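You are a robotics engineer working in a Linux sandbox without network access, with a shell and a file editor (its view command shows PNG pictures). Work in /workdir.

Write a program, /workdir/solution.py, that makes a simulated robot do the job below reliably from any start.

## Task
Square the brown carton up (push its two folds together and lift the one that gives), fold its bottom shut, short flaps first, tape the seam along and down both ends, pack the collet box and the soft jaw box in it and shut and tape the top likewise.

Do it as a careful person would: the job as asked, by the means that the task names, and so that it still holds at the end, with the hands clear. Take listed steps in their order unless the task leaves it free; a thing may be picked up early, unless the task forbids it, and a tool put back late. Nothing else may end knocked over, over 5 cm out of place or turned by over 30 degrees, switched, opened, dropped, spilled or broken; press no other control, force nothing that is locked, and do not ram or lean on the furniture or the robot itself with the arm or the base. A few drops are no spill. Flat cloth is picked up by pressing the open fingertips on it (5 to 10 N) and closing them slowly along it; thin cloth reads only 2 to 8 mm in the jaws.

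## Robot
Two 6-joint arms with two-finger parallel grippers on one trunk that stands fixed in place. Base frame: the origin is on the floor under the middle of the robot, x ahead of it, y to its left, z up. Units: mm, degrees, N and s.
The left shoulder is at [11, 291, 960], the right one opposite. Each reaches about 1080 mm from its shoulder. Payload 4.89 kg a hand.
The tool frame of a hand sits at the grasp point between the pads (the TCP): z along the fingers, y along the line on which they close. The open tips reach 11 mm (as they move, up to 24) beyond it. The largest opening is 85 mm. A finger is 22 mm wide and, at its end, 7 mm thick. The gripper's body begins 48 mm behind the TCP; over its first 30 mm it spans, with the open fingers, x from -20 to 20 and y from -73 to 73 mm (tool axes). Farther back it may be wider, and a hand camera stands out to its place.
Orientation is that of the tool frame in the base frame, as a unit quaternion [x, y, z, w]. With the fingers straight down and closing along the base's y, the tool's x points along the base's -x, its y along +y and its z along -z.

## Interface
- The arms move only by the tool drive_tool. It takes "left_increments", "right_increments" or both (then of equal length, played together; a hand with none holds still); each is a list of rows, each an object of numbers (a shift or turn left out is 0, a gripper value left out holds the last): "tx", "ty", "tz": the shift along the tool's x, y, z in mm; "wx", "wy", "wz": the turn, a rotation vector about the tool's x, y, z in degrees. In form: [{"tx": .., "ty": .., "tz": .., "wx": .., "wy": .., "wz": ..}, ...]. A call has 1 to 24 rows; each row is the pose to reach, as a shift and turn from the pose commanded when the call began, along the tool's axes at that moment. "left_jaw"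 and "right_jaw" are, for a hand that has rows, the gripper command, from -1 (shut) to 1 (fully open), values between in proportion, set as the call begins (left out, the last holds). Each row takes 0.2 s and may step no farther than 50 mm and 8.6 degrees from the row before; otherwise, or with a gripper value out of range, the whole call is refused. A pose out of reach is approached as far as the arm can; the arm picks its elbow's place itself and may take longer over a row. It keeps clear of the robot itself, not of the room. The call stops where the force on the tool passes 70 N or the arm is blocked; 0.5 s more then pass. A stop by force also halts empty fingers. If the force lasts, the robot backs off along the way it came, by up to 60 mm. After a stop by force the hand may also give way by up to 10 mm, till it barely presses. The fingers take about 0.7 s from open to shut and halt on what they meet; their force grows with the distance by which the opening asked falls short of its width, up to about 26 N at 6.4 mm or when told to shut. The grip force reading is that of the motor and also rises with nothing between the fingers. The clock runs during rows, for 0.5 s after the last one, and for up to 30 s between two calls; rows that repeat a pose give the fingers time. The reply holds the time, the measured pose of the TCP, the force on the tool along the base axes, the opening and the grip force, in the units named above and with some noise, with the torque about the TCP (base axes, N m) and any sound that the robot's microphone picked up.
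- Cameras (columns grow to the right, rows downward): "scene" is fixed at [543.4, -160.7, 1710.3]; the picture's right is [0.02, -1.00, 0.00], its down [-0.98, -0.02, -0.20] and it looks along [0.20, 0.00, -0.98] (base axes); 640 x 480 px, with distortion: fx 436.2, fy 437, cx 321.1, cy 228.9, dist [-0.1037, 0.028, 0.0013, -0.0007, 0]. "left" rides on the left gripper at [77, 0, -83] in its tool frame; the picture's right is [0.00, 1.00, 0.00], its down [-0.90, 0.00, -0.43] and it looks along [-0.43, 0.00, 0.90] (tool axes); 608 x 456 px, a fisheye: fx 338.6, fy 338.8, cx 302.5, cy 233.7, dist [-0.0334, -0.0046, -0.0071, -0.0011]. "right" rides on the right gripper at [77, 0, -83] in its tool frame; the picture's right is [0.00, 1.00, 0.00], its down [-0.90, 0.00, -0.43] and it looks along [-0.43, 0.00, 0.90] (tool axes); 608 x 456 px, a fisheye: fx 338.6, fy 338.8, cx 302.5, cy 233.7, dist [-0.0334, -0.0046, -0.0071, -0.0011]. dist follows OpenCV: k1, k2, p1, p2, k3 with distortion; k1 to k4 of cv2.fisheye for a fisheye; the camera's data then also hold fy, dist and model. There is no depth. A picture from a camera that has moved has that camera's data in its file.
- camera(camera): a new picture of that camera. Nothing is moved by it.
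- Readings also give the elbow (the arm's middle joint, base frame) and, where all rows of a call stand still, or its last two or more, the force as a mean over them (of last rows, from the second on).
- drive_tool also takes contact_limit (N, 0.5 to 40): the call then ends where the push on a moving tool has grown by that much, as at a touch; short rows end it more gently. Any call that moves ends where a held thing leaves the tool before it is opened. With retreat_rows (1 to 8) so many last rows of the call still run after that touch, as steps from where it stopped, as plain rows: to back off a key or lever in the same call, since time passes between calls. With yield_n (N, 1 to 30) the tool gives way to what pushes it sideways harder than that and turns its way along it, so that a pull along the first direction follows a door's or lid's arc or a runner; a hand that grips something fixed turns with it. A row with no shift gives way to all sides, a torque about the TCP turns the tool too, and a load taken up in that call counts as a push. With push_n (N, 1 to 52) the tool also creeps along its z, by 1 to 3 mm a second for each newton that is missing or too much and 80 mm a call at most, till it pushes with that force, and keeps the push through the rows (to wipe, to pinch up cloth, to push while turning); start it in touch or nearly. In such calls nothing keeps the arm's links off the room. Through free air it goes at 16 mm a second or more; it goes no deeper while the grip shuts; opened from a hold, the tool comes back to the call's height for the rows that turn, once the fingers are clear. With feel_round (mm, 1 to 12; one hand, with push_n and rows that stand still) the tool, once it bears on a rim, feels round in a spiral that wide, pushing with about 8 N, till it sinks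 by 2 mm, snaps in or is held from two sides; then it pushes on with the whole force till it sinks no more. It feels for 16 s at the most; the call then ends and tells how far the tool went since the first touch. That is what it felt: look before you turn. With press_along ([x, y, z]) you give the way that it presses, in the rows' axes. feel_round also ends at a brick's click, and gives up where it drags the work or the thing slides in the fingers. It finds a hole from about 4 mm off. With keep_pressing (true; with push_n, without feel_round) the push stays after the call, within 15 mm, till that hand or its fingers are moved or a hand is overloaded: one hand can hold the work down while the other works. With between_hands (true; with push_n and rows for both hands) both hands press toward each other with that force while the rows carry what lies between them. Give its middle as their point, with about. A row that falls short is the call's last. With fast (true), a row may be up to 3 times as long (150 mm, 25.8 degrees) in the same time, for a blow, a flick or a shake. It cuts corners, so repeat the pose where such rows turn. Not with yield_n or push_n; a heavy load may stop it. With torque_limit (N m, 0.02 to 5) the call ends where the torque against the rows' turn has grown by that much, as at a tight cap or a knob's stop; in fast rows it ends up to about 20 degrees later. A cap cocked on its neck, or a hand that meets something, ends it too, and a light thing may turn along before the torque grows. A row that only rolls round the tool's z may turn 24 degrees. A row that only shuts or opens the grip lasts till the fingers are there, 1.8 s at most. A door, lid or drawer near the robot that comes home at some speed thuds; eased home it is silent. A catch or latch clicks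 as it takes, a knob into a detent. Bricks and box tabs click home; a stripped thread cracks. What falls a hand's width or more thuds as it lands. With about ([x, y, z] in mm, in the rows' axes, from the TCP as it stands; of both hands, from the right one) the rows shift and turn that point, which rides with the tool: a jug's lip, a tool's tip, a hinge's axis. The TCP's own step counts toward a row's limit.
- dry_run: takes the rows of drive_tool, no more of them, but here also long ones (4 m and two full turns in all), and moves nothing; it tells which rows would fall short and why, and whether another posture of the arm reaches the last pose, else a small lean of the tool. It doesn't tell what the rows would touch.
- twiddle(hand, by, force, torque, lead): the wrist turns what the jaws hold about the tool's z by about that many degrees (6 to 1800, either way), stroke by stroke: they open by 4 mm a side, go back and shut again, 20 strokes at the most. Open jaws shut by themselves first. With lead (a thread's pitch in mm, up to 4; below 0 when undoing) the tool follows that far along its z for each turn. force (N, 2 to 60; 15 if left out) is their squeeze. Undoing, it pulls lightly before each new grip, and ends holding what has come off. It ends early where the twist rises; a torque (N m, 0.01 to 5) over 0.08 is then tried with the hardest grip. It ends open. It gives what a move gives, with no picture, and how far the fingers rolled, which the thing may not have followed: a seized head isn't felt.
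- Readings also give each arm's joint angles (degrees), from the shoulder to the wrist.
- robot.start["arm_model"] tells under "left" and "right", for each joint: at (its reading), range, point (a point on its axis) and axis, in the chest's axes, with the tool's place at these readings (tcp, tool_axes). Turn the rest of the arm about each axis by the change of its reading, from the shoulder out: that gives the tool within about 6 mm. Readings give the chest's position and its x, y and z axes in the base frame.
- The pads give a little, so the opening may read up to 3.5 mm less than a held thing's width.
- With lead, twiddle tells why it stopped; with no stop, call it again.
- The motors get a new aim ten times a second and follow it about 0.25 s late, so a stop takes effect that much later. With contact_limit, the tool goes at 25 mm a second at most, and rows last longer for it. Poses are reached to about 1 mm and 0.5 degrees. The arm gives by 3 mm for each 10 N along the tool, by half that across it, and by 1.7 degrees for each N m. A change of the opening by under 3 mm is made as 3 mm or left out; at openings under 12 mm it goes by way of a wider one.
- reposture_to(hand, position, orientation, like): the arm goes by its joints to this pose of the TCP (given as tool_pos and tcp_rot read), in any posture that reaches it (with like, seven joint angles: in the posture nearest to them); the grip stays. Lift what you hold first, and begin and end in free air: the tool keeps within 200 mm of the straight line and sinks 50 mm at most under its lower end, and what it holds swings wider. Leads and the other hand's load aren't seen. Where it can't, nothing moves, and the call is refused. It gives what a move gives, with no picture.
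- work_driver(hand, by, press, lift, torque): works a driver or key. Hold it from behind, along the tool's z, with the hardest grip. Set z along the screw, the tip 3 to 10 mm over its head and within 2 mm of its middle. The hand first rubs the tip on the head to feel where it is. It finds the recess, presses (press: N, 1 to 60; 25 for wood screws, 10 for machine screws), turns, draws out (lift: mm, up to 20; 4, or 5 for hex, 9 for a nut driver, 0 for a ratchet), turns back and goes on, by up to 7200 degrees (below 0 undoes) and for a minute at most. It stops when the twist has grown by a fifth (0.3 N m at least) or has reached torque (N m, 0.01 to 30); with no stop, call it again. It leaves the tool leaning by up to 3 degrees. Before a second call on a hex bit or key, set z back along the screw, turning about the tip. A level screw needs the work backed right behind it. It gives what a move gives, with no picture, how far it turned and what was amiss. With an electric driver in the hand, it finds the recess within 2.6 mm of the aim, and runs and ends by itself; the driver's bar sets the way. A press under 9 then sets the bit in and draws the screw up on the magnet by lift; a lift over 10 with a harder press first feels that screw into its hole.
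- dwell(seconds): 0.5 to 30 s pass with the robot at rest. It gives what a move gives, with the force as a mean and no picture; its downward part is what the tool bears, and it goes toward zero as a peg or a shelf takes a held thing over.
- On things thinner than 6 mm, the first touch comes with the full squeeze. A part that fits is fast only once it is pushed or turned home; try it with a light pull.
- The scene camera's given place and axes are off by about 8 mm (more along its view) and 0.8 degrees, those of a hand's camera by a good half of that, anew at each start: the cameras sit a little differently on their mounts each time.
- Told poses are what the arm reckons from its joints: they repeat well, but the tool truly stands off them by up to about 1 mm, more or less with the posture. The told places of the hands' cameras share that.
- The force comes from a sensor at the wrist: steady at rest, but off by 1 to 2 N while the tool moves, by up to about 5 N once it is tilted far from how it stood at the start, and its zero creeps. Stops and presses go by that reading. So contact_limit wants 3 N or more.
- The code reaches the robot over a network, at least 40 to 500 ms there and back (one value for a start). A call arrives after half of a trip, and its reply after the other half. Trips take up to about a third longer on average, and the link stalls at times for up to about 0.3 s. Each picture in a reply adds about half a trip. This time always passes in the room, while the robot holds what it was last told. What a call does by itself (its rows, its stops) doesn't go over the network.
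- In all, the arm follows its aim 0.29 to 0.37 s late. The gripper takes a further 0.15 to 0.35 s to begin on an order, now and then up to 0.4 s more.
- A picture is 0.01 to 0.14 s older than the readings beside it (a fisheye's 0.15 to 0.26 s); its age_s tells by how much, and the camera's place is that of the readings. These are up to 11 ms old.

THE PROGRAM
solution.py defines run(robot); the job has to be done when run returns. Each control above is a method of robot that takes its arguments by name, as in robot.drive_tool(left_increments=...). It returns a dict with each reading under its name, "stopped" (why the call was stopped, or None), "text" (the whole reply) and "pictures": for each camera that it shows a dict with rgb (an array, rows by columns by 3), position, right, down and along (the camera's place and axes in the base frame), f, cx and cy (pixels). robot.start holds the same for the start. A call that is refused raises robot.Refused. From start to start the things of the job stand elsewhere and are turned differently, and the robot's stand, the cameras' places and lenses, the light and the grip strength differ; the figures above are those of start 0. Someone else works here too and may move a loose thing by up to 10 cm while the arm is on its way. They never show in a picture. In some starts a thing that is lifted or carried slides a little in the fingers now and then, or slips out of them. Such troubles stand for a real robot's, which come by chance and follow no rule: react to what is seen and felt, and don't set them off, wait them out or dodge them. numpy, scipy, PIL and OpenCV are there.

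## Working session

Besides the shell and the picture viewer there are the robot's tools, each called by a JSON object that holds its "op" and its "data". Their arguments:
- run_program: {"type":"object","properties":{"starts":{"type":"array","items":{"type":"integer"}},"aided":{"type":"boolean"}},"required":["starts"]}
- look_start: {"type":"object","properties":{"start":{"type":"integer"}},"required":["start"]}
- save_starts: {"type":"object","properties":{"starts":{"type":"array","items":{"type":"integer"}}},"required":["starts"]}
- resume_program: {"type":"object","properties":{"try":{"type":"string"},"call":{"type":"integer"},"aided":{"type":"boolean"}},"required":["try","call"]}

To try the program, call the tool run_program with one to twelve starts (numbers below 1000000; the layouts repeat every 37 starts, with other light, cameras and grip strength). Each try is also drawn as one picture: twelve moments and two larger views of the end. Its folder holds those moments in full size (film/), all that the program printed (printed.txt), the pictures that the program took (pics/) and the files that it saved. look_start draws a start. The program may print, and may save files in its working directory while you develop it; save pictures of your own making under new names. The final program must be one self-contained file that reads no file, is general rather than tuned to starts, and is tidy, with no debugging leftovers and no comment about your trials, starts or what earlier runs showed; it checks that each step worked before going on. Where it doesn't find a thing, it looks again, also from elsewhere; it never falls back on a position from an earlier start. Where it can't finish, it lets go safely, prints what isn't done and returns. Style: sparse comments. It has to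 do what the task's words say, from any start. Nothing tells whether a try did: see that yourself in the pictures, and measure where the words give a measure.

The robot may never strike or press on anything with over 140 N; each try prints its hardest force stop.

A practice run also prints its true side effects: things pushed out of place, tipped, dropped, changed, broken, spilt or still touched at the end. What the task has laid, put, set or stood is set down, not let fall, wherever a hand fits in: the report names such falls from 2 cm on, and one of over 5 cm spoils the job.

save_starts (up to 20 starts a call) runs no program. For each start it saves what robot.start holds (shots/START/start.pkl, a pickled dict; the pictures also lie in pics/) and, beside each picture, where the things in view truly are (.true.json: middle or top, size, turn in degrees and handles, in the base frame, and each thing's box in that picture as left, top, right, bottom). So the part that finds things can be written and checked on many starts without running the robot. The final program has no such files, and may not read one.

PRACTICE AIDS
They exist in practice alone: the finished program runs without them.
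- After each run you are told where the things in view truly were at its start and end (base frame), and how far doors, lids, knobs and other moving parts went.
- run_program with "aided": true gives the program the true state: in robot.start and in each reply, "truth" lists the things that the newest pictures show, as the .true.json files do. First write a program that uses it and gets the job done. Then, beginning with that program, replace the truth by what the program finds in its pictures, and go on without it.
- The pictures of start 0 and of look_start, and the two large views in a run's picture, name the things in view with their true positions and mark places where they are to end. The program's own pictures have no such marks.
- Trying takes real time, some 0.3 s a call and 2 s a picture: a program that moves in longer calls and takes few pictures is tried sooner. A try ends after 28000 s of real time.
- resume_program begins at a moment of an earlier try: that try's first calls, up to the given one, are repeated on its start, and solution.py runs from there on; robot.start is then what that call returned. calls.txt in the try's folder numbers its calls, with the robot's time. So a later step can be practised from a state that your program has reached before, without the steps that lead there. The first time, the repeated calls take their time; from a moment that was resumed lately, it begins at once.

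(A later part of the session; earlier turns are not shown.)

```bash
cd /workdir/dev; cat job.py
```

```text
# ---------------------------------------------------------------- one pass of the tape gun

class Taping:
    """Gun poses are the roller's place along and above the middle of the seam, and the handle's angle."""

    def __init__(self, job):
        self.job, self.arms = job, job.arms
        self.a, self.v = job.carton.ways
        self.top = job.carton.centre + UP * ON_BOTTOM
        self.angle = READY_ANGLE

    def gun(self, along, height, angle):
        return compose(gun_upright(self.top + self.a * along + UP * height, -self.a, angle), self.job.gun_grip)

    def roller(self):
        gun = compose(self.arms.pose('right'), inverse(self.job.gun_grip))
        return np.array([self.a, self.v, UP]) @ (located(gun, ROLLER) - self.top)

    def move(self, *points, step=8, **options):
        self.angle = points[-1][2]
        done = self.arms.move(right=[self.gun(*p) for p in points], step=step, twist=5, carrying=['right'], **options)
        SAY(self.job, f"{np.array(points[-1])} {self.roller()} w{self.arms.width('right')} {self.arms.heard[-30:]}")
        if not self.job.holds_gun():
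            raise Trouble('the tape gun slipped out')
        if np.linalg.norm(self.arms.force('right')) > 22:
            raise Trouble('the tape gun is caught')
        return done

    def check_grip(self):
        if not self.job.see_grip():
            raise Trouble('the tape gun slid in the fingers')

    def bear_on_end(self, side, height, angle, hold):
        """Feels for an end wall and presses the roller on it. Returns where it touches and where to keep it."""
        self.arms.tare('right')
        if self.move((side * 102, height, angle), contact_limit=4):
            raise Trouble('the roller did not meet the end of the carton')
        wall = self.roller()[0]
        for depth in (3.5, 4.7, 6):
            self.move((wall - side * depth, height, angle), left=hold, step=3)
            if side * self.arms.force('right') @ self.a > 4:
                break
        return wall, wall - side * depth

    def up_right_end(self):
        hold = placed(self.top - self.a * 65 - UP * 4, leaning(-self.a, 25), [11, 0, 18])
        self.arms.come_down(self.top[2] + 90, {'left': 62}, left=shifted(hold, UP * 55))
        self.arms.move(left=hold, step=6)
        self.check_grip()
        if not self.move((135, -46, 135), contact_limit=8):
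            raise Trouble('the tape gun met something')
        self.check_grip()
        wall, x = self.bear_on_end(1, -46, 135, hold)
        self.move((x, -12, 135))
        self.move((wall - 1.5, -5.5, 110), (wall - 1.5, 2, 90), (wall - 4.5, 6.5, 75), (wall - 10.5, 8, 68),
                  (82, 7, 66), (45, 7, 66))
        return wall - LONG - 15

    def along_seam(self, middle):
        """The left hand makes way and holds the carton at its far edge. Returns its pose there."""
        arms, a = self.arms, self.a
        hold = placed(self.top - a * 40 + self.v * 58 - UP * 5, leaning(self.v, 40), [11, 0, TIP])
        lifted = shifted(arms.aim['left'], UP * 30)
        off, over = shifted(lifted, UP * 20 - a * 30), shifted(hold, UP * 45 - a * 30)
        arms.move(left=[lifted, off] + swing('left', off, over) + [shifted(hold, UP * 30)], jaws={'left': 0})
        self.check_grip()
        self.move((45, 7, 66), left=hold)
        self.move((0, 7, 62), (-50, 7, 55), (middle - 97, 7, 45))
        self.move((middle - 113, 9, 40), (middle - 125, 2, 32), (middle - 125, -7, 24))
        return hold

    def down_left_end(self, hold):
        self.check_grip()
        wall, _ = self.bear_on_end(-1, -7, 24, hold)
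        self.move((wall - 7, -7, 24), (wall - 7, -22, 24))      # the roller would catch on the wall's upper edge
        wall, x = self.bear_on_end(-1, -22, 24, hold)
        self.move((x, -49, 31))
        self.arms.heard = ''
        for angle, gap in ((56, .5), (60, -1), (63, -2)):       # tips the blade onto the wall
            if 'snap' not in self.arms.heard:
                self.move((wall - gap, -45, 44), (wall - gap, -45, angle))

    def leave(self):
        self.arms.settle('left')
        self.arms.move(left=shifted(self.arms.aim['left'], UP * 35), step=10)
        if self.arms.width('right') > 8:
            x, _, height = self.roller()
            x += 30 * np.sign(x) * (height < 0)
            angle = np.clip(self.angle, 50, READY_ANGLE)
            over = [(0, 45, 75)] if x < 0 else []
            way = [(x, height, self.angle), (x, 45, angle), *over, (220, 45, READY_ANGLE)]
            self.arms.move(right=[self.gun(*point) for point in way], step=45, twist=8, carrying=['right'])

    def run(self):
        try:
            self.down_left_end(self.along_seam(self.up_right_end()))
        finally:
            self.leave()


# ---------------------------------------------------------------- the job

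class Job:
    def __init__(self, robot):
        self.arms = Arms(robot)
        self.mounts = {camera: np.zeros(6) for camera in ('scene',) + HANDS}
        self.carton = self.table = self.leaflet = self.spot = None
        self.boxes, self.packed, self.box_grip = {}, {}, None
        self.gun = self.gun_home = self.gun_grip = None

    # ------------------------------------------------------------ looking

    def view(self, camera):
        return View(camera, self.arms.picture(camera), self.mounts)

    def passing(self):
        """A height at which the empty hands pass over the carton."""
        return max(self.carton.top + 45 if self.carton else 0, TABLE + 210)

    def view_from(self, hand, pose):
        self.arms.travel(self.passing(), jaws={hand: 85}, **{hand: pose})
        self.arms.wait()
        return self.view(hand)

    def go_home(self, *hands):
        away = [h for h in hands if np.linalg.norm(self.arms.aim[h][0] - HOME[h][0]) > 10]
        if away:
            self.arms.travel(self.passing(), jaws={h: 85 for h in away}, **{h: HOME[h] for h in away})

    def search(self, finder, what, hands=HANDS):
        """Looks from above, then with the hands from several places."""
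        self.go_home(*hands)
        found = finder(self.view('scene'))
        for hand in hands:
            spots = ((950, -400), (900, -150), (700, -250)) if hand == 'right' else ((600, 250), (550, 0), (750, 50))
            for spot in spots:
                if found is None:
                    self.go_home(*(h for h in hands if h != hand))
                    found = finder(self.view_from(hand, above(hand, spot, 200, 330)))
        if found is None:
            raise Trouble(f'the {what} is not in sight')
        return found

    def calibrate(self):
        """Finds the cameras' true mounts from views of the flat carton."""
        self.mounts.update({camera: np.zeros(6) for camera in self.mounts})
        guess = self.search(find_flat, 'carton')
        views = []
        for hand, yaws in (('left', (135, 225, 315)), ('right', (225, 135, 45))):
            views += [self.view_from(hand, above(hand, guess.xy, yaw, 190)) for yaw in yaws]
            self.go_home(hand)
        views.append(self.view('scene'))
        pose, agree, against = fit(views, flat_carton, [*guess.xy, guess.yaw], [50, 50, 20], 'brown', cameras=tuple(self.mounts))
        LOG(self, 'calibrate', pose, agree, against)
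        if agree < 300 or against > .06:
            raise Trouble('the views of the carton disagree')
        self.carton = Carton(pose[:2], pose[2])
        return views[-1]

    def survey(self):
        scene = self.calibrate()
        self.table, self.leaflet = find_table(scene) or self.search(find_table, 'table')
        for name in BOXES:
            self.boxes[name] = find_box(scene, name) or self.search(lambda view: find_box(view, name), name)
        self.gun, _ = find_gun(scene) or self.search(find_gun, 'tape gun')
        self.spot = self.work_spot()
        LOG(self, 'survey', self.spot, self.gun)

    def from_leaflet(self, point):
        return 1e3 if self.leaflet is None else -inside(self.leaflet, point)

    def clearance(self, point):
        """How far a point is from the leaflet and from the opened carton."""
        carton = self.carton
        if carton.corner < 8:
            return self.from_leaflet(point)
        beside = np.abs((point - carton.centre) @ level(carton.yaw)) - [LONG + 10, WIDE + 30, carton.top - carton.centre[2]]
        return min(self.from_leaflet(point), beside.max())

    def room(self, pose):
        return min(self.clearance(point) for point in pose[0] + HAND_OUTLINE @ pose[1].T)

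    def work_spot(self):
        a, v = level(WORK_YAW)[:2, :2].T
        gun = np.array([located(lying_gun(*self.gun), [x, y, 0])[:2]
                        for x, y in ((-150, 8), (-80, 8), (0, -50), (38, -64), (76, -50), (141, 40))])

        def cost(p):
            beside = (gun - p)[np.abs((gun - p) @ v) < 140] @ a
            lacks = (135 - inside(self.table, p), 245 - self.from_leaflet(p), 300 - beside.min(initial=1e3),
                     np.linalg.norm(p + a * 150 - SHOULDER[:2]) - 800)
            return np.linalg.norm(p - BEST_SPOT) + np.maximum(lacks, 0) @ [12, 6, 6, 3]
        return min((BEST_SPOT + a * i + v * j for i in range(-160, 61, 10) for j in range(-200, 101, 5)), key=cost)

    def end_views(self, hands, over):
        poses = {}
        for h in hands:
            out = SIDES[h] * self.carton.ways[0]
            options = [(np.array([*self.carton.xy, over]) + out * (175 - 5 * k), leaning(out, 12 - k)) for k in range(13)]
            overhead_view = above(h, self.carton.xy, self.carton.yaw - 90, over + 40 - TABLE)
            poses[h] = next((pose for pose in options if slack(h, pose) > 6), overhead_view)
        self.arms.travel(over, jaws={h: 85 for h in hands}, **poses)
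        self.arms.wait()
        return [self.view(h) for h in hands]

    def see_carton(self, hands=HANDS, others=()):
        """Fits the opened carton, as it should be or as one of the `others`, to views of its ends."""
        def best(fits):
            return max(fits, key=lambda f: f[1] * (1 - 1.5 * f[2]) * (1.15 if f is fits[0] else 1))

        guesses = [self.carton, *others]
        for attempt in range(4):
            views = self.end_views(hands, max(g.top for g in guesses) + 45)
            carton, agree, against = best([g.fitted(views) for g in guesses])
            if agree < 30 * len(views) or against > .2:
                LOG(self, 'poor', carton.xy, carton.yaw, agree, against)
                near = best([self.carton._replace(xy=self.carton.xy + [i, j], yaw=self.carton.yaw + spin).fitted(views, 20.)
                             for i, j, spin in product(range(-90, 91, 45), range(-90, 91, 45), (0, -30, 30))])[0]
                carton, agree, against = best([g._replace(xy=near.xy, yaw=near.yaw).fitted(views) for g in guesses]
                                              + [(carton, agree, against)])
            LOG(self, 'carton', carton.turns, np.array([*carton.xy, carton.yaw, carton.corner, *carton.upper]), agree, against)
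            if agree >= 30 * len(views) and against <= .35:
                moved, self.carton = np.linalg.norm(carton.xy - self.carton.xy), carton
                if moved < 60:
                    return views
            elif attempt:
                self.carton = self.carton._replace(xy=self.search(find_opened, 'carton', hands))
            guesses = [g._replace(xy=self.carton.xy, yaw=self.carton.yaw) for g in guesses]
        raise Trouble('the carton is not as it should be')

    # ------------------------------------------------------------ sliding things

    def stroke(self, hand, path, height, opening):
        """Poses that take the fingertips along a path of x, y and turn, as far as the arm reaches."""
        path = np.array(path, float)
        path = np.vstack([np.linspace(p, q, int(np.abs((q - p) / [15, 15, 4]).max()) + 2) for p, q in zip(path, path[1:])])
        tip = np.interp(opening, (0, 60, 85), (TIP, 18.5, 11))

        def reached(side, lean):
            poses = (placed([x, y, height], leaning(heading(side + spin), lean), [11 * np.sign(lean), 0, tip]) for x, y, spin in path)
            return list(takewhile(lambda pose: slack(hand, pose) > 8, poses)), lean

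        def merit(option):
            poses, lean = option
            return 25 * len(poses) - abs(lean) + min(min(slack(hand, p), 30) + 5 * min(self.room(p), 20) for p in poses[::3])

        options = [reached(side, lean) for side in range(0, 360, 15) for lean in (0, 20, -20, 35, -35, -50)]
        if not any(poses for poses, _ in options):
            raise Trouble('a thing lies out of reach')
        return max((option for option in options if option[0]), key=merit)[0]

    def drag(self, hand, path, height, opening):
        """Presses the fingertips on a thing and slides it. False if it was not there."""
        arms, poses = self.arms, self.stroke(hand, path, height, opening)
        arms.travel(self.passing(), jaws={hand: opening}, **{hand: shifted(poses[0], UP * 25)})
        touched = not arms.move(step=4, contact_limit=5, **{hand: shifted(poses[0], -UP * 8)})
        level_off = arms.aim[hand][0][2] - poses[0][0][2]
        on_it = touched and level_off < 8
        if on_it:
            arms.move(**{hand: [shifted(pose, UP * (level_off - 4)) for pose in poses]})
        SAY(self, f'dragged {on_it} off {level_off:.1f} {len(poses)} z {poses[0][1][:, 2]}')
        arms.move(**{hand: shifted(arms.aim[hand], UP * 35)})
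        return on_it

    # ------------------------------------------------------------ the boxes

    def loose_boxes(self):
        return [name for name in BOXES if name not in self.packed]

    def note_boxes(self, view):
        found = {name: find_box(view, name) for name in self.loose_boxes()}
        self.boxes.update({name: box for name, box in found.items() if box})
        return found

    def see_box(self, name):
        for attempt in range(3):
            found = self.note_boxes(self.view_from('left', above('left', self.boxes[name][0], 225 - 45 * attempt, 170)))[name]
            LOG(self, name, found, truth(self.arms).get(name, {}).get('centre'))
            if found:
                return
            self.boxes[name] = self.search(lambda view: find_box(view, name), name)
        raise Trouble(f'the {name} is not seen from near')

    def free_box(self, name):
        """Slides a box away from what keeps the fingers from it."""
        pose, size = self.boxes[name]
        others = [self.boxes[other][0][:2] for other in self.loose_boxes() if other != name]

        def space(p):
            return min(self.clearance(np.array([*p, TABLE])) - 40, inside(self.table, p) - 30,
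                       *(np.linalg.norm(p - other) - 70 for other in others))
        goal = max((pose[:2] + 50 * heading(way)[:2] for way in range(0, 360, 20)), key=space)
        self.drag('left', [(*pose[:2], 0), (*goal, 0)], TABLE + size[2], 20)

    def take_box(self, name):
        """Lifts a box by its middle, a little off the table. Returns the hand's pose where it took it."""
< truncated lines 299-563 >
...ME)
        reached = int(np.argmin([np.linalg.norm(step['right'][0] - arms.aim['right'][0]) for step in steps]))
        back = [fold for fold in folds[:reached][::-2] if abs(fold) >= .4 * abs(folds[reached])] or folds[:1]
        arms.move(step=15, **paths([at(fold) for fold in back] + [at(back[-1], 25)]))
        return bent

    def expect(self, near=None, short=None, far=None):
        """Looks at the carton, whose flaps should now rest at these folds."""
        before = self.carton
        folds = (near, short, far, short)
        self.carton = before._replace(upper=tuple(old if new is None else new for old, new in zip(before.upper, folds)))
        return self.check_carton([before])

    def tuck(self):
        """The right hand holds both short flaps down while the left creases the far flap over them."""
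        arms, centre, (a, v) = self.arms, self.carton.centre, self.carton.ways
        hold = upright(centre - v * 35 + UP * (HIGH + 7), self.carton.yaw - 90)
        corner = centre + v * (WIDE + BOARD / 2) - a * (LONG - 11) + UP * HIGH

        def on_corner(fold):
            way = UP * cosd(fold) - v * sind(fold)
            return corner + way * 60, axes(a * cosd(40) - way * sind(40), -a * sind(40) - way * cosd(40))

        first = self.carton.upper[2]
        arms.come_down(centre[2] + ON_FLAPS + 45, {'left': 50, 'right': 85},
                       left=backed(on_corner(first), 50), right=backed(hold, 50))
        arms.move(left=on_corner(first), right=hold, step=8)
        arms.grip(4, left=0)
        SAY(self, f"pinched {arms.width('left')}")
        pinched = abs(arms.width('left') - BOARD) < 2
        if pinched:
            arms.move(left=[on_corner(fold) for fold in np.linspace(first, 63, 14)], step=10)
        arms.move(right=backed(hold, 110))
        if pinched:
            arms.wait(SET_TIME)
            arms.move(left=[on_corner(fold) for fold in (55, 45, 35)], step=10)
        arms.grip(left=30)
        arms.move(left=backed(arms.aim['left'], 55), step=15)
        self.expect(short=85, far=33)

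    def shut(self, short_fold):
        """Short flaps that cannot be bent far enough to stay flat are tucked under the far flap."""
        tucking = SPRING * short_fold < 85
        for _ in range(4):
            near, right, far, left = self.carton.upper
            if min(near, far) > 42:
                return
            if min(right, left) < 55:
                self.bend_flaps(self.at_short_flaps, range(0, short_fold + 1, short_fold // 15))
                self.expect(short=SPRING * short_fold)
                if min(self.carton.upper[1::2]) < 55:
                    continue
            if tucking and self.carton.upper[2] < 20:
                self.tuck()
            near, _, far, _ = self.carton.upper
            lead = far - near if far - near > 15 else 0
            first = int(min(near, far - lead) // 10 * 10)
            if self.bend_flaps(self.at_long_flaps, range(first, 91, 10), lead, contact_limit=16):
                self.expect(52, 89, 52)
            else:
                tucking = True
                self.check_carton()
        if min(self.carton.upper) < 42:
            raise Trouble('the flaps do not fold')

    def fold_bottom(self):
        self.shut(150)

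    def fold_top(self):
        self.shut(120)      # farther would meet the boxes

    # ------------------------------------------------------------ packing

    def splay(self):
        """Bends the long flaps outward to make room for the hand."""
        for _ in range(3):
            if max(self.carton.upper[::2]) < -15:
                return
            self.bend_flaps(lambda fold, gap=0.: self.at_long_flaps(fold, gap, 58., -1), range(0, -51, -10))
            self.expect(near=-25, far=-25)
        raise Trouble('the long flaps do not stay open')

    def put_in(self, name):
        """Sets a box down crosswise in the carton, tilted a little to keep the knuckles off the end."""
        arms, centre, (a, v) = self.arms, self.carton.centre, self.carton.ways
        side = -1 if sum(taken.sum() for taken in self.packed.values()) >= 0 else 1
        self.take_box(name)
        size = self.boxes[name][1]
        middle = centre + a * side * 35 + v * 6 + UP * (size[2] / 2 - FLOOR + 5)
        down = placed(middle, turn(v, -12 * side) @ leaning(-v, 0), [8, 0, size[2] / 2 - 3])
        over = shifted(down, UP * (FLOOR + ON_FLAPS + 15))
        if arms.travel(over[0][2], left=over, carrying=['left']):
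            if arms.move(left=shifted(down, UP * 10), step=8, contact_limit=8, carrying=['left']):
                self.set_down(down, size[1] + 14)
        SAY(self, f"put {arms.aim['left'][0] - down[0]}")
        self.put_back()
        arms.move(left=shifted(arms.aim['left'], UP * (over[0][2] - arms.aim['left'][0][2])), step=20)

    def see_inside(self):
        self.go_home('right')
        view = self.view_from('left', above('left', self.carton.xy, self.carton.yaw - 90, 260))
        keep(self.arms, 'inside', view.data)
        stretches = {name: box_inside(view, name, self.carton) for name in BOXES}
        self.packed = {name: stretch for name, stretch in stretches.items() if stretch is not None}
        LOG(self, 'inside', self.packed)

    def pack(self):
        self.splay()
        for _ in range(7):
            self.see_inside()
            if not self.loose_boxes():
                return
            self.put_in(self.loose_boxes()[0])
            self.check_carton()
        raise Trouble('a box is not in the carton')

    # ------------------------------------------------------------ the tape gun

    def see_gun(self):
        for attempt in range(8):
            found = find_gun(self.view_from('right', above('right', self.gun, 200 + 25 * (attempt % 3), 260 + 35 * (attempt % 3))))
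            self.gun, rest = found or self.search(find_gun, 'tape gun')
            LOG(self, 'gun', found, truth(self.arms).get('red tape gun', {}).get('centre'), truth(self.arms).get('red tape gun', {}).get('yaw'))
            if found and rest == 'side':
                return
            if found:
                self.flip_gun() if rest == 'wrong side' else self.tip_gun(rest)
        raise Trouble('the tape gun is not seen lying on its side')

    def tip_gun(self, rest):
        """Tips a gun that stands on edge onto its side; a level push would only slide it."""
        arms, pose = self.arms, lying_gun(*self.gun, rest)
        start, end = (located(pose, [*HUB[:2], z]) for z in (-50, 40))
        poses = self.stroke('right', [(*start[:2], 0), (*end[:2], 0)], start[2] + 27, 0)
        arms.travel(self.passing(), jaws={'right': 0}, right=shifted(poses[0], UP * 60))
        if arms.move(right=poses[0], step=8, contact_limit=6):
            arms.move(right=shifted(poses[-1], UP * 40), step=10, contact_limit=15)
        arms.move(right=shifted(arms.aim['right'], UP * 50))

    def flip_gun(self):
        """Lifts a gun on its wrong side by the tail till it hangs, rolls the wrist, and trails it down again."""
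        arms, goal = self.arms, self.within_reach(trailing_grip(20), 12, [50, 50, 30])
        grip = compose(lying_gun(*self.gun, 'wrong side'), WRONG_SIDE_GRIP)
        if slack('right', grip) < 8 or not gun_near(self.gun, goal, 70, 30):
            self.drag_gun(goal, 'wrong side')
        elif self.grip_handle(grip):
            down = [compose(lying_gun(*goal), trailing_grip(angle)) for angle in range(20, 91, 10)]
            hanging = raised('right', shifted(grip, heading(self.gun[2]) * 100), down[0][0][2] + 15)
            if arms.move(right=[hanging] + swing('right', hanging, down[0]), step=20, carrying=['right']):
                SAY(self, f"hanging {arms.width('right')} {truth(arms).get('red tape gun', {}).get('tilt')}")
                arms.move(right=down, step=8, contact_limit=15, carrying=['right'])
                SAY(self, f"trailed {arms.aim['right'][0] - down[-1][0]}")
            self.leave_handle()
            self.gun = goal

    def holds_gun(self):
        return abs(self.arms.width('right') - HANDLE) < 6

    def note_gun_home(self):
        if self.gun_home is None:
            self.gun_home = self.gun

    def grip_handle(self, grip):
        arms = self.arms
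        arms.travel(TABLE + 130, jaws={'right': 70}, right=shifted(grip, UP * 50))
        if arms.move(right=grip, step=10, contact_limit=6):
            arms.grip(5, right=0)
            if self.holds_gun():
                self.note_gun_home()
                return True
        self.leave_handle()
        return False

    def leave_handle(self):
        self.gun_grip = None
        self.arms.grip(right=70)
        self.arms.move(right=raised('right', backed(self.arms.aim['right'], 25), self.arms.aim['right'][0][2] + 70))

    def drag_gun(self, goal, rest='side'):
        """Slides and turns it with the fingertips on its roll."""
        start, end = (located(lying_gun(*pose, rest), HUB * [1, 1, 0]) for pose in (self.gun, goal))
        end = toward(SHOULDER[:2], end[:2], 960)
        path = [(*start[:2], 0), (*toward(end, start[:2], 100), 0), (*end, wrap(goal[2] - self.gun[2]))]
        if self.drag('right', path, start[2] + 24, 76):
            self.note_gun_home()
            self.gun = goal

    def slide_gun(self, goal):
        """By the end of its handle, which reaches farthest; a gun that lies askew is first dragged back."""
        place, R = compose(lying_gun(*self.gun), END_GRIP)
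        grips = [grip for grip in ((place, level(-skew) @ R) for skew in range(0, 41, 4)) if slack('right', grip) > 8]
        if not grips or not gun_near(self.gun, goal, 200, 50):
            self.drag_gun(goal)
        elif self.grip_handle(grips[0]):
            self.arms.move(right=compose(lying_gun(*goal), END_GRIP), step=12, twist=3)
            self.leave_handle()
            self.gun = goal

    def within_reach(self, grip, spare, spread):
        """The pose of the gun, near its home, where the hand reaches this grip."""
        home = self.gun if self.gun_home is None else self.gun_home

        def cost(change):
            pose = home + change
            lacks = spare - slack('right', compose(lying_gun(*pose), grip)), 70 - inside(self.table, pose)
            return np.linalg.norm(change / spread) + np.maximum(lacks, 0).sum()
        return home + min((np.array([x, y, spin], float) for x in range(-200, 1, 10) for y in (-30, 0, 30)
                           for spin in range(-40, 1, 4)), key=cost)

    def gun_path(self, lying):
        """From just off the table to upright beside the carton."""
        a = heading(WORK_YAW)
        lifted = shifted(lying, UP * 60)
        ready = compose(gun_upright(np.array([*self.spot, TABLE + 150]) + a * 220, -a, READY_ANGLE), TAPING_GRIP)
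        return [lifted] + swing('right', lifted, ready)

    def see_grip(self):
        """Measures how the gun sits in the hand, from its red hub."""
        view, hand = self.view('right'), self.arms.pose('right')

        def hub(p):
            return blocks(disc(compose(hand, inverse(handle_grip(*p[:3]))), HUB + [0, p[3], 0], HUB_RADIUS, .1))
        p, agree, against = max((fit([view], hub, [GRIP_ALONG, GRIP_LEAN + droop, 1, 2], [10, 10, .7, 4], 'red', None, spacing=8.)
                                 for droop in (2, 12)), key=lambda f: f[1])
        LOG(self, 'grip', p, agree, against, {k: truth(self.arms).get('red tape gun', {}).get(k) for k in ('yaw', 'tilt')})
        if agree > 12:
            self.gun_grip = handle_grip(*p[:3])
        return agree > 12 and abs(p[0] - GRIP_ALONG) < 20 and abs(p[1] - GRIP_LEAN) < 16

    def take_gun(self):
        for _ in range(10):
            self.see_gun()
            grip = compose(lying_gun(*self.gun), TAPING_GRIP)
            goal = self.within_reach(TAPING_GRIP, 25, [50, 50, 30])
            if slack('right', grip) < 10 or not gun_near(self.gun, goal, 120, 35):
                self.slide_gun(goal)
            elif self.grip_handle(grip):
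                self.gun_grip = TAPING_GRIP
                if self.arms.move(right=self.gun_path(grip), step=35, twist=8, carrying=['right']):
                    self.arms.wait()
                    if self.see_grip():
                        return
                self.lay_gun_down()
        raise Trouble('the tape gun could not be taken')

    def lay_gun_down(self):
        arms = self.arms
        lying = compose(lying_gun(*self.gun), self.gun_grip)
        path = self.gun_path(lying)[::-1] + [shifted(lying, UP * 40)]
        if arms.width('right') > 8 and arms.move(right=path, step=35, twist=8, carrying=['right']):
            arms.move(right=shifted(lying, -UP * 3), step=5, contact_limit=12)
            SAY(self, f"laid {arms.aim['right'][0] - lying[0]}")
        self.leave_handle()

    def tape(self):
        for _ in range(3):
            self.take_gun()
            try:
                self.see_carton(('left',))
                if self.in_place():
                    Taping(self).run()
            finally:
                self.lay_gun_down()
                views = self.expect(90, 90, 90)
            for view in views: keep(self.arms, 'taped', view.data)
            if all([tape_shows(view, self.carton) for view in views]):
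                self.carton = self.carton._replace(upper=(90, 90, 90, 90))
                return
        raise Trouble('the tape does not cover the seam and both ends')

    def return_gun(self):
        goal = self.within_reach(END_GRIP, 8, [30, 30, 24])
        for _ in range(6):
            self.see_gun()
            if gun_near(self.gun, goal, 15, 5):
                return
            self.slide_gun(goal)
        raise Trouble('the tape gun is not back in its place')

    # ------------------------------------------------------------ the whole

    def withdraw(self):
        """Sets down what the hands hold and takes them out of the way."""
        arms = self.arms
        arms.settle(*HANDS)
        self.put_back()
        if self.gun_grip is not None:
            self.lay_gun_down()
        arms.grip(**{h: arms.width(h) + 12 for h in HANDS})
        for h in HANDS:
            with suppress(Trouble):
                arms.move(**{h: backed(arms.aim[h], 30)}, step=10)
        self.go_home(*HANDS)

    def attempt(self, step):
        """Tries a step several times. Returns what stood in the way, or None once it is done."""
        failure = None
        for _ in range(5):
            try:
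                if failure and self.carton and self.carton.corner > 8:
                    self.make_room()
                    self.check_carton()
                return step()
            except (Trouble, self.arms.robot.Refused) as trouble:
                LOG(self, 'TROUBLE', trouble)
                failure = str(trouble)
            with suppress(Trouble, self.arms.robot.Refused):
                self.withdraw()
        return failure

    def finish(self):
        self.return_gun()
        self.go_home(*HANDS)
```

```bash
cd /workdir/dev; sed -n 297,566p job.py
```

```text
    def take_box(self, name):
        """Lifts a box by its middle, a little off the table. Returns the hand's pose where it took it."""
        arms, blocked_at = self.arms, None
        for _ in range(6):
            self.see_box(name)
            (x, y, yaw), size = self.boxes[name]
            if blocked_at and np.hypot(x - blocked_at[0], y - blocked_at[1]) < 8:
                self.free_box(name)
                blocked_at = None
                continue
            grips = [upright(np.array([x, y, TABLE + size[2] - 3]) - heading(way) * 8, way) for way in (yaw, yaw + 180)]
            grip = max(grips, key=lambda g: min(slack('left', g), 25) + min(self.room(g), 50))
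            arms.travel(self.passing(), jaws={'left': size[1] + 16}, left=backed(grip, 150 if self.room(grip) < 20 else 40))
            if arms.move(left=grip, step=10, contact_limit=6):
                arms.grip(5, left=0)
                self.box_grip = grip
                arms.move(left=backed(grip, 48), step=15)
                SAY(self, f"took {arms.width('left')}")
                if abs(arms.width('left') - size[1] + 1.5) < 5:
                    return grip
                self.set_down(grip, 85)
            else:
                blocked_at = x, y
            arms.move(left=backed(arms.aim['left'], 70))
        raise Trouble(f'the {name} could not be taken')

    def set_down(self, pose, opening):
        """Lowers what the left hand holds till it bears, and lets go."""
        self.arms.move(left=shifted(pose, -UP * 8), step=4, contact_limit=4)
        self.arms.grip(4, left=opening)
        self.box_grip = None

    def put_back(self):
        """Returns a box that is still in the hand to where it was taken."""
        grip, self.box_grip = self.box_grip, None
        if grip is None:
            return
        self.arms.wait(1.)
        if 25 < self.arms.width('left') < 60:
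            if self.arms.travel(self.passing() + 40, left=backed(grip, 25), carrying=['left']):
                self.set_down(grip, 85)

    def aside(self, point):
        """How far a box at this point would stay clear of the carton's and the hands' room."""
        a, v = level(WORK_YAW)[:2, :2].T
        d = point - self.spot
        start, goal = self.carton.xy, self.spot + a * WIDE
        swept = min(np.linalg.norm(point - start - (goal - start) * s) for s in np.linspace(0, 1, 8))
        return min(np.linalg.norm(d) - 260, max(min(-385 - d @ a, -1), abs(d @ v) - 135), swept - 265)

    def parking_spot(self, name):
        a, v = level(WORK_YAW)[:2, :2].T
        other = next(pose[:2] for n, (pose, _) in self.boxes.items() if n != name)

        def cost(p):
            lacks = (70 - inside(self.table, p), 70 - inside(self.table, p + v * 100), 115 - self.from_leaflet(p),
                     125 - np.linalg.norm(p - other), 15 - self.aside(p), 10 - slack('left', upright([*p, TABLE + 40], 180)))
            return np.linalg.norm(p - self.boxes[name][0][:2]) + np.maximum(lacks, 0) @ [40, 10, 20, 20, 15, 40]
        return min((self.spot + a * i + v * j for i in range(-520, -150, 15) for j in range(-150, 400, 15)), key=cost)

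    def park_box(self, name):
        """Sets a box aside, carrying it low and round the leaflet."""
        arms, v = self.arms, heading(WORK_YAW + 90)
        spot = self.parking_spot(name)
        for _ in range(4):
            grip = self.take_box(name)
            size = self.boxes[name][1]
            down = upright([*(spot + v[:2] * 8), grip[0][2]], WORK_YAW - 90)
            front = 1e4 if self.leaflet is None else (self.leaflet[:, 0] @ v[:2]).min() - 140
            via = [shifted(pose, v * min(front - pose[0] @ v, 0) + UP * 48) for pose in (grip, down)]
            if arms.move(left=via[:1] + swing('left', *via) + [backed(down, 48), backed(down, 12)],
                         step=35, twist=8, carrying=['left']):
                self.set_down(down, size[1] + 16)
            self.boxes[name] = np.array([*arms.aim['left'][0][:2], WORK_YAW - 90]), size
            arms.move(left=backed(arms.aim['left'], 70))
            self.see_box(name)
            LOG(self, 'parked', name, self.boxes[name][0], spot)
            if self.aside(self.boxes[name][0][:2]) > min(self.aside(spot) - 15, 0):
                return
        raise Trouble(f'the {name} stays in the way')

    def make_room(self):
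        self.go_home(*HANDS)
        self.note_boxes(self.view('scene'))
        for name in sorted(self.loose_boxes(), key=lambda n: -self.aside(self.boxes[n][0][:2])):
            if self.aside(self.boxes[name][0][:2]) < 0:
                self.park_box(name)

    # ------------------------------------------------------------ squaring

    def see_flat(self):
        for attempt in range(3):
            found = find_flat(self.view_from('right', above('right', self.carton.xy, 225 - 45 * attempt, 230)))
            self.carton = found or self.search(find_flat, 'carton')
            if found:
                return
        raise Trouble('the flat carton is not seen from near')

    def slide_flat(self):
        """Slides the flat carton to the work spot, turning it where it has room. It lags behind the fingers' turn."""
        self.go_home('left')
        goal = self.spot + heading(WORK_YAW)[:2] * WIDE
        for _ in range(8):
            self.see_flat()
            start, spin = self.carton.xy, wrap(WORK_YAW - self.carton.yaw)
            LOG(self, 'flat', start, self.carton.yaw)
            if np.linalg.norm(start - goal) < 15 and abs(spin) < 5:
                return
            path = [(*(start + (goal - start) * s), 1.3 * spin * t) for s, t in ((0, 0), (.7, .2), (1, .6), (1, 1))]
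            if self.drag('right', path, TABLE + 2 * BOARD, 85):
                self.carton = Carton(goal, WORK_YAW)
        raise Trouble('the flat carton does not come to the work spot')

    def lift_fold(self):
        """Pushes the two folds together and lifts the right one past the square, since it springs back."""
        arms, corner, a = self.arms, self.carton.corner, self.carton.ways[0]
        foot = np.array([*self.carton.xy, TABLE]) - a * WIDE * cosd(corner)

        def left(s, h=3., lean=0.):
            return placed(foot + a * s + UP * (h + 22 * sind(lean)), leaning(-a, lean), [-11, 0, TIP])

        def right(s, h):
            return placed(foot + a * s + UP * h, leaning(a, 0), [-11, 0, TIP])

        def at(angle, squeeze=0.):
            radius = np.interp(angle, (45, 73), (140, 126))
            return {'left': left(squeeze - LONG, 3, np.interp(angle, (30, 40, 70), (0, 10, 50))),
                    'right': right(99 + radius * cosd(angle) - squeeze, max(radius * sind(angle) - 8 * max(cosd(angle), 0), 2))}

        def squeeze():
            return min(SIDES[h] * arms.force(h) @ a for h in HANDS)

        first = corner if corner > 8 else 0
        beside = at(first, -12)
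        arms.come_down(TABLE + 60 + 2 * WIDE * sind(corner), {h: 0 for h in HANDS}, **beside)
        if not first:
            arms.move(step=5, **paths([at(0, -4), at(0, 19), at(0, 19)]))
            SAY(self, 'squeezed')
            gives = squeeze() > 10
            if gives:
                rise = [at(*step) for step in ((6, 19), (9, 16), (13, 11), (20, 5), (30, 2), (40, 0))]
                arms.move(step=7, **paths(rise))
                SAY(self, 'risen')
                gives = squeeze() < 22
                if not gives:
                    arms.move(step=7, **paths([at(angle) for angle in (30, 20, 10)]))
            if not gives:
                arms.move(step=8, **beside)
                return False
        arms.move(step=7, **paths([at(angle) for angle in (*range(20, 121, 10), 125) if angle > (first or 40)]))
        SAY(self, 'lifted')
        arms.wait(SET_TIME)
        arms.move(right=[at(angle)['right'] for angle in (110, 95, 85)], step=12)
        arms.move(left=[left(-115, 3, 50), left(-200, 90, 50)], right=[right(140, 130), right(160, 190)], step=12)
        self.carton = self.carton._replace(xy=foot[:2], corner=87.)
        return True

    def square(self):
        for _ in range(5):
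            if self.carton.corner < 8:
                self.slide_flat()
            if self.lift_fold():
                xy, a = self.carton.xy, self.carton.ways[0][:2]
                self.see_carton(others=[self.carton._replace(xy=xy + a * WIDE * cosd(c), corner=c) for c in (2, 25, 45, 65)])
                if abs(self.carton.corner - 90) < 7:
                    return
        raise Trouble('the carton does not stay square')

    # ------------------------------------------------------------ turning

    def hold_for(self, carton):
        """The first way to pinch the carton that both arms reach; its long sides are open while it lies."""
        for hold in HOLDS if carton.turns % 2 else HOLDS[:2]:
            if all(slack(h, pose) > 4 for h, pose in pinch(carton.centre, carton.yaw, CARRY_SWING, 40, hold).items()):
                return hold
        raise Trouble('the carton is out of reach')

    def handle(self, yaw, turning):
        """Takes the carton between the hands, turns its near side up if asked, and sets it on the work spot."""
        arms, start = self.arms, self.carton
        hold = HOLDS[0] if turning else self.hold_for(start)
        goal = (start.turned() if turning else start)._replace(xy=self.spot, yaw=WORK_YAW + 15 if hold[0] else yaw)
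        first, last = (-55., 35.) if turning else (CARRY_SWING, CARRY_SWING)
        between = heading(start.yaw + hold[0])

        def at_start(gap):
            return pinch(start.centre, start.yaw, first, gap, hold)

        def at_goal(rise, gap, swung=last):
            return pinch(goal.centre + UP * rise, goal.yaw, swung, gap, hold)

        arms.come_down(self.passing() if hold[0] else start.centre[2] + 60, {'left': 0, 'right': 60}, **at_start(45))
        arms.move(step=8, **paths([at_start(gap) for gap in (8, 3, -2, -2)]))
        SAY(self, f'pinched {hold}')
        if min(SIDES[h] * arms.force(h) @ between for h in HANDS) < 5:
            arms.move(step=8, **at_start(45))
            raise Trouble('the hands do not bear on the carton')
        height = TABLE + 155 if turning else start.centre[2] + 12
        steps = [pinch(np.array([*(start.xy + (goal.xy - start.xy) * s), height]), start.yaw + (goal.yaw - start.yaw) * s,
                       first + (last - first) * s, -2, hold) for s in np.linspace(0, 1, 16 if turning else 6)]
        if arms.move(step=14, twist=6, carrying=HANDS, **paths(steps + [at_goal(8, -2)])):
            SAY(self, 'carried')
            arms.move(step=4, **at_goal(-1, -2))
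            arms.move(step=8, **paths([at_goal(0, gap) for gap in (6, 30)]))
            arms.move(**at_goal(50, 40, CARRY_SWING))
        else:
            between = unit((arms.aim['right'][0] - arms.aim['left'][0]) * [1, 1, 0])
            arms.move(**{h: shifted(arms.aim[h], SIDES[h] * between * 35) for h in HANDS})
        self.carton = goal
        self.see_carton(others=[start, start._replace(xy=goal.xy, yaw=goal.yaw)])

    def lies_at(self, yaw, distance, angle):
        return np.linalg.norm(self.carton.xy - self.spot) < distance and abs(self.carton.yaw - yaw) < angle

    def turn_to(self, turns):
        for _ in range(12):
            yaw = TURN_YAW if self.carton.turns < turns else WORK_YAW
            placed_well = self.lies_at(yaw, 25, 6)
            if placed_well and self.carton.turns == turns:
                return
            self.handle(yaw, placed_well)
        raise Trouble('the carton does not stand as it should')

    def in_place(self):
        return self.lies_at(WORK_YAW, 45, 15)

    def check_carton(self, others=()):
        """Looks at the carton and, if it stands and has been moved, brings it back to the work spot."""
        views = self.see_carton(others=others)
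        if self.carton.turns % 2 and not self.in_place():
            self.make_room()
            self.turn_to(self.carton.turns)
            views = self.see_carton()
        return views

    def stand_up(self):
        self.turn_to(1)

    def turn_over(self):
        self.turn_to(3)

    # ------------------------------------------------------------ the flaps

    def at_short_flaps(self, fold, gap=0.):
        a, lean = self.carton.ways[0], np.interp(fold, (110, 165), (25, 10))
        return {h: on_flap(self.carton.centre + s * a * (LONG + BOARD / 2) + UP * (HIGH - 3.5), s * a, fold,
                           leaning(s * a, lean), gap=gap) for h, s in SIDES.items()}

    def at_long_flaps(self, fold, gap=0., radius=52., face=1):
        """The right hand at the near flap, the left at the far one."""
        a, v = self.carton.ways
        return {h: on_flap(self.carton.centre - s * v * (WIDE + BOARD / 2) + UP * (HIGH + .5), -s * v, fold,
                           leaning(s * a, 30), radius, gap, face) for h, s in SIDES.items()}

    def bend_flaps(self, at, folds, lead=0, **options):
        """Bends two flaps through the folds, the left hand's ahead by `lead`, and lets the creases take a set."""
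        arms = self.arms

        def both(fold, gap=0.):
            return {**at(fold, gap), 'left': at(min(fold + lead, max(folds)), gap)['left']}

        steps = [both(fold) for fold in folds]
        arms.come_down(self.carton.centre[2] + ON_FLAPS + 45, {h: 0 for h in HANDS}, **both(folds[0], 22))
        bent = arms.move(step=8, **paths(steps), **options)
        SAY(self, f'bent {bent}')
        if bent:
            arms.wait(SET_TIME)
        reached = int(np.argmin([np.linalg.norm(step['right'][0] - arms.aim['right'][0]) for step in steps]))
        back = [fold for fold in folds[:reached][::-2] if abs(fold) >= .4 * abs(folds[reached])] or folds[:1]
        arms.move(step=15, **paths([at(fold) for fold in back] + [at(back[-1], 25)]))
```

```bash
cd /workdir/dev; cat base.py poses.py run.py final.py mk.sh mkx.sh
```

```text
import re
from contextlib import suppress
from itertools import product, takewhile
from typing import NamedTuple

import numpy as np
import cv2
from scipy.spatial.transform import Rotation

UP = np.array([0., 0., 1.])
HANDS = ('left', 'right')
SIDES = {'left': -1, 'right': 1}
TIP = 23.5          # shut fingertips beyond the TCP
HAND_OUTLINE = np.array([[98, 0, -105], [-56, 0, -100], [0, 73, -60], [0, -73, -60]])


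class Trouble(Exception):
    pass


# ---------------------------------------------------------------- geometry

def unit(v):
    v = np.asarray(v, float)
    return v / np.linalg.norm(v)


def cosd(a):
    return np.cos(np.radians(a))


def sind(a):
    return np.sin(np.radians(a))


def heading(yaw):
    return np.array([cosd(yaw), sind(yaw), 0.])


def wrap(angle, period=360):
    return (angle + period / 2) % period - period / 2


def turn(axis, angle):
    return Rotation.from_rotvec(unit(axis) * np.radians(angle)).as_matrix()


def axes(z, x):
    z = unit(z)
    x = unit(x - z * (x @ z))
    return np.column_stack([x, np.cross(z, x), z])


def leaning(side, lean):
    """Tool axes with the wrist leaning toward `side` and the camera on that side."""
    return axes(-UP * cosd(lean) - side * sind(lean), side * cosd(lean) - UP * sind(lean))


def placed(point, R, offset):
    """The pose that puts the tool point `offset` at `point`."""
    return np.asarray(point, float) - R @ np.asarray(offset, float), R


def located(pose, point):
    return pose[0] + pose[1] @ np.asarray(point, float)


def toward(start, goal, most):
    return start + (goal - start) * min(1., most / (np.linalg.norm(goal - start) + 1e-9))


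def shifted(pose, by):
    return pose[0] + by, pose[1]


def compose(A, B):
    return A[0] + A[1] @ B[0], A[1] @ B[1]


def inverse(A):
    return -A[1].T @ A[0], A[1].T


def backed(pose, by):
    return pose[0] - pose[1][:, 2] * by, pose[1]


def angle_between(A, B):
    return np.degrees(Rotation.from_matrix(A.T @ B).magnitude())


# ---------------------------------------------------------------- kinematics

MIRROR = np.diag([1., -1., 1.])
SHOULDER = np.array([60., -420., 960.])
UPPER, FORE, SIDE, WRIST, HAND = 425., 392., 134., 100., 242.
LIMITS = np.array([[-170, 170], [-95, 112], [2, 164], [-66, 273], [0, 170], [-175, 175]], float)


def solve(hand, pose):
    """Joint angles, the stretch from shoulder to wrist, and the points of the arm."""
    p, R = pose
    if hand == 'left':
        p, R = MIRROR @ p, MIRROR @ R @ MIRROR
    z = R[:, 2]
    w = p - HAND * z - SHOULDER
    q1 = np.arctan2(w[1], w[0]) - np.arcsin(min(1., SIDE / np.hypot(w[0], w[1])))
    out = np.array([np.cos(q1), np.sin(q1), 0.])
    side = np.cross(UP, out)
    link = unit(np.cross(z, side) + 1e-9)
    w1 = w - WRIST * link
    stretch = np.hypot(w1 @ out, w1[2])
    q3 = np.arccos(np.clip((stretch ** 2 - UPPER ** 2 - FORE ** 2) / (2 * UPPER * FORE), -1, 1))
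    q2 = np.arctan2(w1 @ out, w1[2]) - np.arctan2(FORE * np.sin(q3), UPPER + FORE * np.cos(q3))
    q4 = q2 + q3 + np.pi / 2 - np.arctan2(link @ out, link[2])
    q5 = np.arccos(np.clip(z @ side, -1, 1))
    q6 = np.arctan2(R[:, 0] @ np.cross(link, z), -R[:, 0] @ link)
    q = np.degrees([q1, q2, q3, q4, q5, q6])
    q[3] = wrap(q[3] - 103.5) + 103.5
    elbow = UPPER * (out * np.sin(q2) + UP * np.cos(q2))
    points = SHOULDER + np.array([138 * side, elbow + 138 * side, elbow + 7 * side, w1 - 127 * side,
                                  w1, w, w + WRIST * z, w + HAND * z])
    return q, stretch, points @ MIRROR if hand == 'left' else points


def tool_axes(hand, q):
    out = heading(q[0])
    side = np.cross(UP, out)
    pitch = q[1] + q[2] + 90 - q[3]
    link = out * sind(pitch) + UP * cosd(pitch)
    z = cosd(q[4]) * side + sind(q[4]) * np.cross(side, link)
    R = axes(z, -cosd(q[5]) * link + sind(q[5]) * np.cross(link, z))
    return MIRROR @ R @ MIRROR if hand == 'left' else R


def slack(hand, pose):
    """Positive where the arm reaches the pose; about degrees or mm to spare."""
    q, stretch, _ = solve(hand, pose)
    return min((q - LIMITS[:, 0]).min(), (LIMITS[:, 1] - q).min(), q[4] - 8, UPPER + FORE - 2 - stretch)


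def raised(hand, pose, height):
    """The pose taken up to a height, and drawn toward the shoulder if it is out of reach there."""
    p = pose[0] + UP * max(0., height - pose[0][2])
    inward = unit((SHOULDER * [1, SIDES[hand], 1] - p) * [1, 1, 0])
    options = [(p + inward * back, pose[1]) for back in range(0, int(p[2] - pose[0][2]) + 1, 10)]
    return next((option for option in options if slack(hand, option) > 5), options[0])


def swing(hand, start, goal):
    """A straight path whose turn follows the joints, so that none passes its end."""
    qa, qb = solve(hand, start)[0], solve(hand, goal)[0]
    n = int(max(np.abs(qb - qa)[3:].max() / 12, angle_between(start[1], goal[1]) / 12)) + 1
    return [(start[0] + (goal[0] - start[0]) * s, tool_axes(hand, qa + (qb - qa) * s))
            for s in np.arange(1, n) / n] + [goal]


# ---------------------------------------------------------------- the arms

class Arms:
    def __init__(self, robot):
        self.robot = robot
        self.read = dict(robot.start)
        self.aim = {h: self.pose(h) for h in HANDS}
        self.zero = {h: np.zeros(3) for h in HANDS}
        self.heard = ''

    def pose(self, hand):
        return (np.array(self.read[hand + '_tool_pos'], float),
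                Rotation.from_quat(self.read[hand + '_tcp_rot']).as_matrix())

    def force(self, hand):
        return np.array(self.read[hand + '_force'], float) - self.zero[hand]

    def width(self, hand):
        return float(self.read[hand + '_width'])

    def wait(self, seconds=.5):
        self.read.update(self.robot.dwell(seconds=seconds))

    def tare(self, *hands):
        self.wait()
        for h in hands:
            self.zero[h] = np.array(self.read[h + '_force'], float)

    def picture(self, camera):
        self.read.update(self.robot.camera(camera=camera))
        return self.read['pictures'][camera]

    def rows(self, paths, step, twist):
        at = dict(self.aim)
        rows = {h: [] for h in paths}
        for i in range(max(len(p) for p in paths.values())):
            to = {h: p[min(i, len(p) - 1)] for h, p in paths.items()}
            n = max(max(np.linalg.norm(to[h][0] - at[h][0]) / step, angle_between(at[h][1], to[h][1]) / twist)
                    for h in paths)
            n = int(n - 1e-6) + 1
            for h in paths:
                spin = Rotation.from_matrix(at[h][1].T @ to[h][1]).as_rotvec()
                rows[h] += [(at[h][0] + (to[h][0] - at[h][0]) * s, at[h][1] @ Rotation.from_rotvec(spin * s).as_matrix())
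                            for s in np.arange(1, n + 1) / n]
                at[h] = to[h]
        return rows

    def move(self, left=None, right=None, step=30., twist=7., jaws=None, carrying=(), **options):
        """Drives through poses; jaws are openings in mm. False if a touch, or the loss of what is carried, ended it."""
        paths = {h: p if isinstance(p, list) else [p] for h, p in zip(HANDS, (left, right)) if p is not None}
        rows = self.rows(paths, step, twist)
        while any(rows.values()):
            call = dict(options)
            for h in rows:
                p0, R0 = self.aim[h]
                call[h + '_increments'] = [
                    dict(zip(('tx', 'ty', 'tz', 'wx', 'wy', 'wz'), map(float, [
                        *(R0.T @ (p - p0)), *Rotation.from_matrix(R0.T @ R).as_rotvec(degrees=True)])))
                    for p, R in rows[h][:24]]
                if jaws and h in jaws:
                    call[h + '_jaw'] = float(np.clip(jaws[h] / 42.5 - 1, -1, 1))
            reply = self.robot.drive_tool(**call)
            self.read.update(reply)
            self.heard += ' ' + (reply.get('heard') or '')
            DEBUG(self, reply)
            if reply['stopped']:
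                self.settle(*HANDS)
                lost = 'left the tool' in reply['stopped']
                if 'as much as was asked' in reply['stopped'] or lost and any(h + ' hand' in reply['stopped'] for h in carrying):
                    return False
                if not lost:
                    raise Trouble('a move was stopped')
                done = max(int(re.search(r'row (\d+)', reply['stopped']).group(1)) - 1, 0)
                rows = self.rows({h: rows[h][done:] for h in rows}, step, twist)
                continue
            for h in rows:
                self.aim[h], rows[h] = rows[h][:24][-1], rows[h][24:]
                if any(key.startswith(h + ' hand') for key in reply):
                    miss = np.linalg.norm(self.pose(h)[0] - self.aim[h][0]) + angle_between(self.pose(h)[1], self.aim[h][1])
                    if miss > 10:
                        self.settle(h)
                        raise Trouble(f'the {h} arm fell short')
        return True

    def settle(self, *hands):
        self.aim.update({h: self.pose(h) for h in hands})

    def grip(self, rows=3, **jaws):
        self.move(jaws=jaws, **{h: [self.aim[h]] * rows for h in jaws})

    def travel(self, height, jaws=None, carrying=(), **goals):
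        """Up to `height`, across and down to the goals."""
        paths = {}
        self.settle(*goals)
        for h, goal in goals.items():
            a, b = raised(h, self.aim[h], height), raised(h, goal, height)
            paths[h] = a, swing(h, a, b), goal
        n = max(len(p[1]) for p in paths.values())
        paths = {h: [a] + [mid[(i * len(mid)) // n] for i in range(n)] + [goal] for h, (a, mid, goal) in paths.items()}
        return self.move(jaws=jaws, step=45., twist=8., carrying=carrying, **paths)

    def come_down(self, height, jaws, **goals):
        """Travels to above the goals and lowers the hands gently."""
        self.travel(height, jaws, **{h: raised(h, goal, height) for h, goal in goals.items()})
        if not self.move(step=5, contact_limit=8, **goals):
            raise Trouble('a hand met something on its way down')
        self.tare(*goals)


# ---------------------------------------------------------------- poses of the hands

WORK_YAW, TURN_YAW = -45., -72.         # how the carton lies for folding and taping, and for turning
BEST_SPOT = np.array([690., -40.])      # where both arms have most room
SET_TIME = 7.       # seconds for a bent crease to take its set
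CARRY_SWING = -15.
HOLDS = ((0, LONG, 50), (0, LONG, 62), (-90, WIDE, 62))    # turn, half span, slope of the fingers
SPRING = .58        # the share of its bend that a crease keeps


def upright(point, yaw):
    return np.asarray(point, float), leaning(heading(yaw), 0)


HOME = {'left': upright([430, 480, 1050], 180), 'right': upright([430, -520, 1050], 180)}


def above(hand, spot, yaw, height):
    """A reachable pose from which the hand's camera, standing toward `yaw`, looks at the spot."""
    spot = np.array([spot[0], spot[1], 0.])
    for back in range(0, 500, 20):
        pose = upright(toward(spot, SHOULDER * [1, SIDES[hand], 0], back) + heading(yaw) * 45 + UP * (TABLE + height), yaw)
        if slack(hand, pose) > 8:
            return pose


def pinch(centre, yaw, swung, gap, hold):
    """Fingertips on two opposite walls. The open right hand is swung about the line between them; the shut left one is a pivot."""
    poses, (skew, half, steep) = {}, hold
    for h, angle, tip in (('left', CARRY_SWING, TIP), ('right', swung, 19)):
        out, e = SIDES[h] * heading(yaw + skew), UP * cosd(angle) + heading(yaw + skew + 90) * sind(angle)
        poses[h] = placed(centre + out * (half + gap), axes(-out * cosd(steep) - e * sind(steep), out), [-11, 0, tip])
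    return poses


def on_flap(hinge, out, fold, R, radius=52., gap=0., face=1):
    """Shut fingertips on the outer (face 1) or inner (-1) face of a flap folded inward by `fold`."""
    along, normal = UP * cosd(fold) - out * sind(fold), (out * cosd(fold) + UP * sind(fold)) * face
    corner = 11 * abs(R[:, 0] @ normal) + 7 * abs(R[:, 1] @ normal)
    away = np.maximum(normal, [-1, -1, 0])
    return placed(hinge + along * radius + normal * (BOARD / 2 + corner) + away * gap, R, [0, 0, TIP])


def paths(steps):
    return {h: [step[h] for step in steps] for h in steps[0]}


def handle_grip(along, lean, depth=1.):
    """The hand's pose in the gun's frame."""
    return np.array([along, 18., depth]), turn([0, 1, 0], lean)


def trailing_grip(angle):
    """The hand's pose, in the frame of the gun as it will lie, while the gun stands on its nose at this angle to the vertical."""
    return shifted(handle_grip(-115., 50., -3.), [300 * (1 - sind(angle)), 0, -275 * cosd(angle)])


HANDLE, GRIP_ALONG, GRIP_LEAN, READY_ANGLE = 22., -43., 25., 128.
TAPING_GRIP, END_GRIP = handle_grip(GRIP_ALONG, GRIP_LEAN), handle_grip(-128., 50., -3.)
WRONG_SIDE_GRIP = handle_grip(-115., 145., 0.)


def gun_near(pose, goal, distance, angle):
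    return np.linalg.norm(pose[:2] - goal[:2]) < distance and abs(wrap(pose[2] - goal[2])) < angle


def gun_upright(roller, way, angle):
    """The gun with its roller at a point, travelling along `way`, the handle raised from it by `angle`."""
    ahead, axle = -(way * cosd(angle) + UP * sind(angle)), np.cross(way, UP)
    return placed(roller, np.column_stack([ahead, np.cross(axle, ahead), axle]), ROLLER)


def run(robot):
    job = Job(robot)
    steps = [('find the things', job.survey), ('make room', job.make_room), ('square the carton', job.square),
             ('stand it bottom up', job.stand_up), ('fold the bottom', job.fold_bottom), ('tape the bottom', job.tape),
             ('turn it over', job.turn_over), ('pack the boxes', job.pack), ('fold the top', job.fold_top),
             ('tape the top', job.tape), ('put the tape gun back', job.finish)]
    for i, (_, step) in enumerate(steps):
        failure = job.attempt(step)
        if failure:
            if job.gun_home is not None and step != job.finish:
                job.attempt(job.finish)
            print(f'Stopped, since {failure}. Not done: ' + ', '.join(name for name, _ in steps[i:]) + '.')
            return
    print('The carton is packed and taped.')
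import re,ast
src=''.join(open('/workdir/dev/'+f).read() for f in ('base.py','vision.py','find.py','poses.py','job.py','run.py'))
out=[l for l in src.split('\n') if not re.match(r'\s*(for view in views: )?(DEBUG|LOG|SAY|keep)\(',l)]
src='\n'.join(out).replace("all([tape_shows(view, self.carton) for view in views])","all(tape_shows(view, self.carton) for view in views)")
ast.parse(src); assert not re.search(r'DEBUG|LOG|SAY|truth',src)
open('/workdir/solution.py','w').write(src); print(len(out),'lines')
#!/bin/bash
# usage: mk.sh LAST [run-prefix step]
cd /workdir/dev
R=None; if [ -n "$2" ]; then R="'$(ls -d /workdir/runs/$2*)/s$3.pkl'"; python3 -c "import pickle;print('call',pickle.load(open($R,'rb'))['calls'])"; fi
(cat base.py vision.py find.py poses.py job.py dbg.py tail.py; cat plan.py; echo "RESUME=$R; LAST=$1") > ../solution.py; python3 -c "import ast;ast.parse(open('/workdir/solution.py').read())"
#!/bin/bash
# usage: mkx.sh xfile LAST run step
cd /workdir/dev; ./mk.sh $2 $3 $4; cat $1 >> ../solution.py
```

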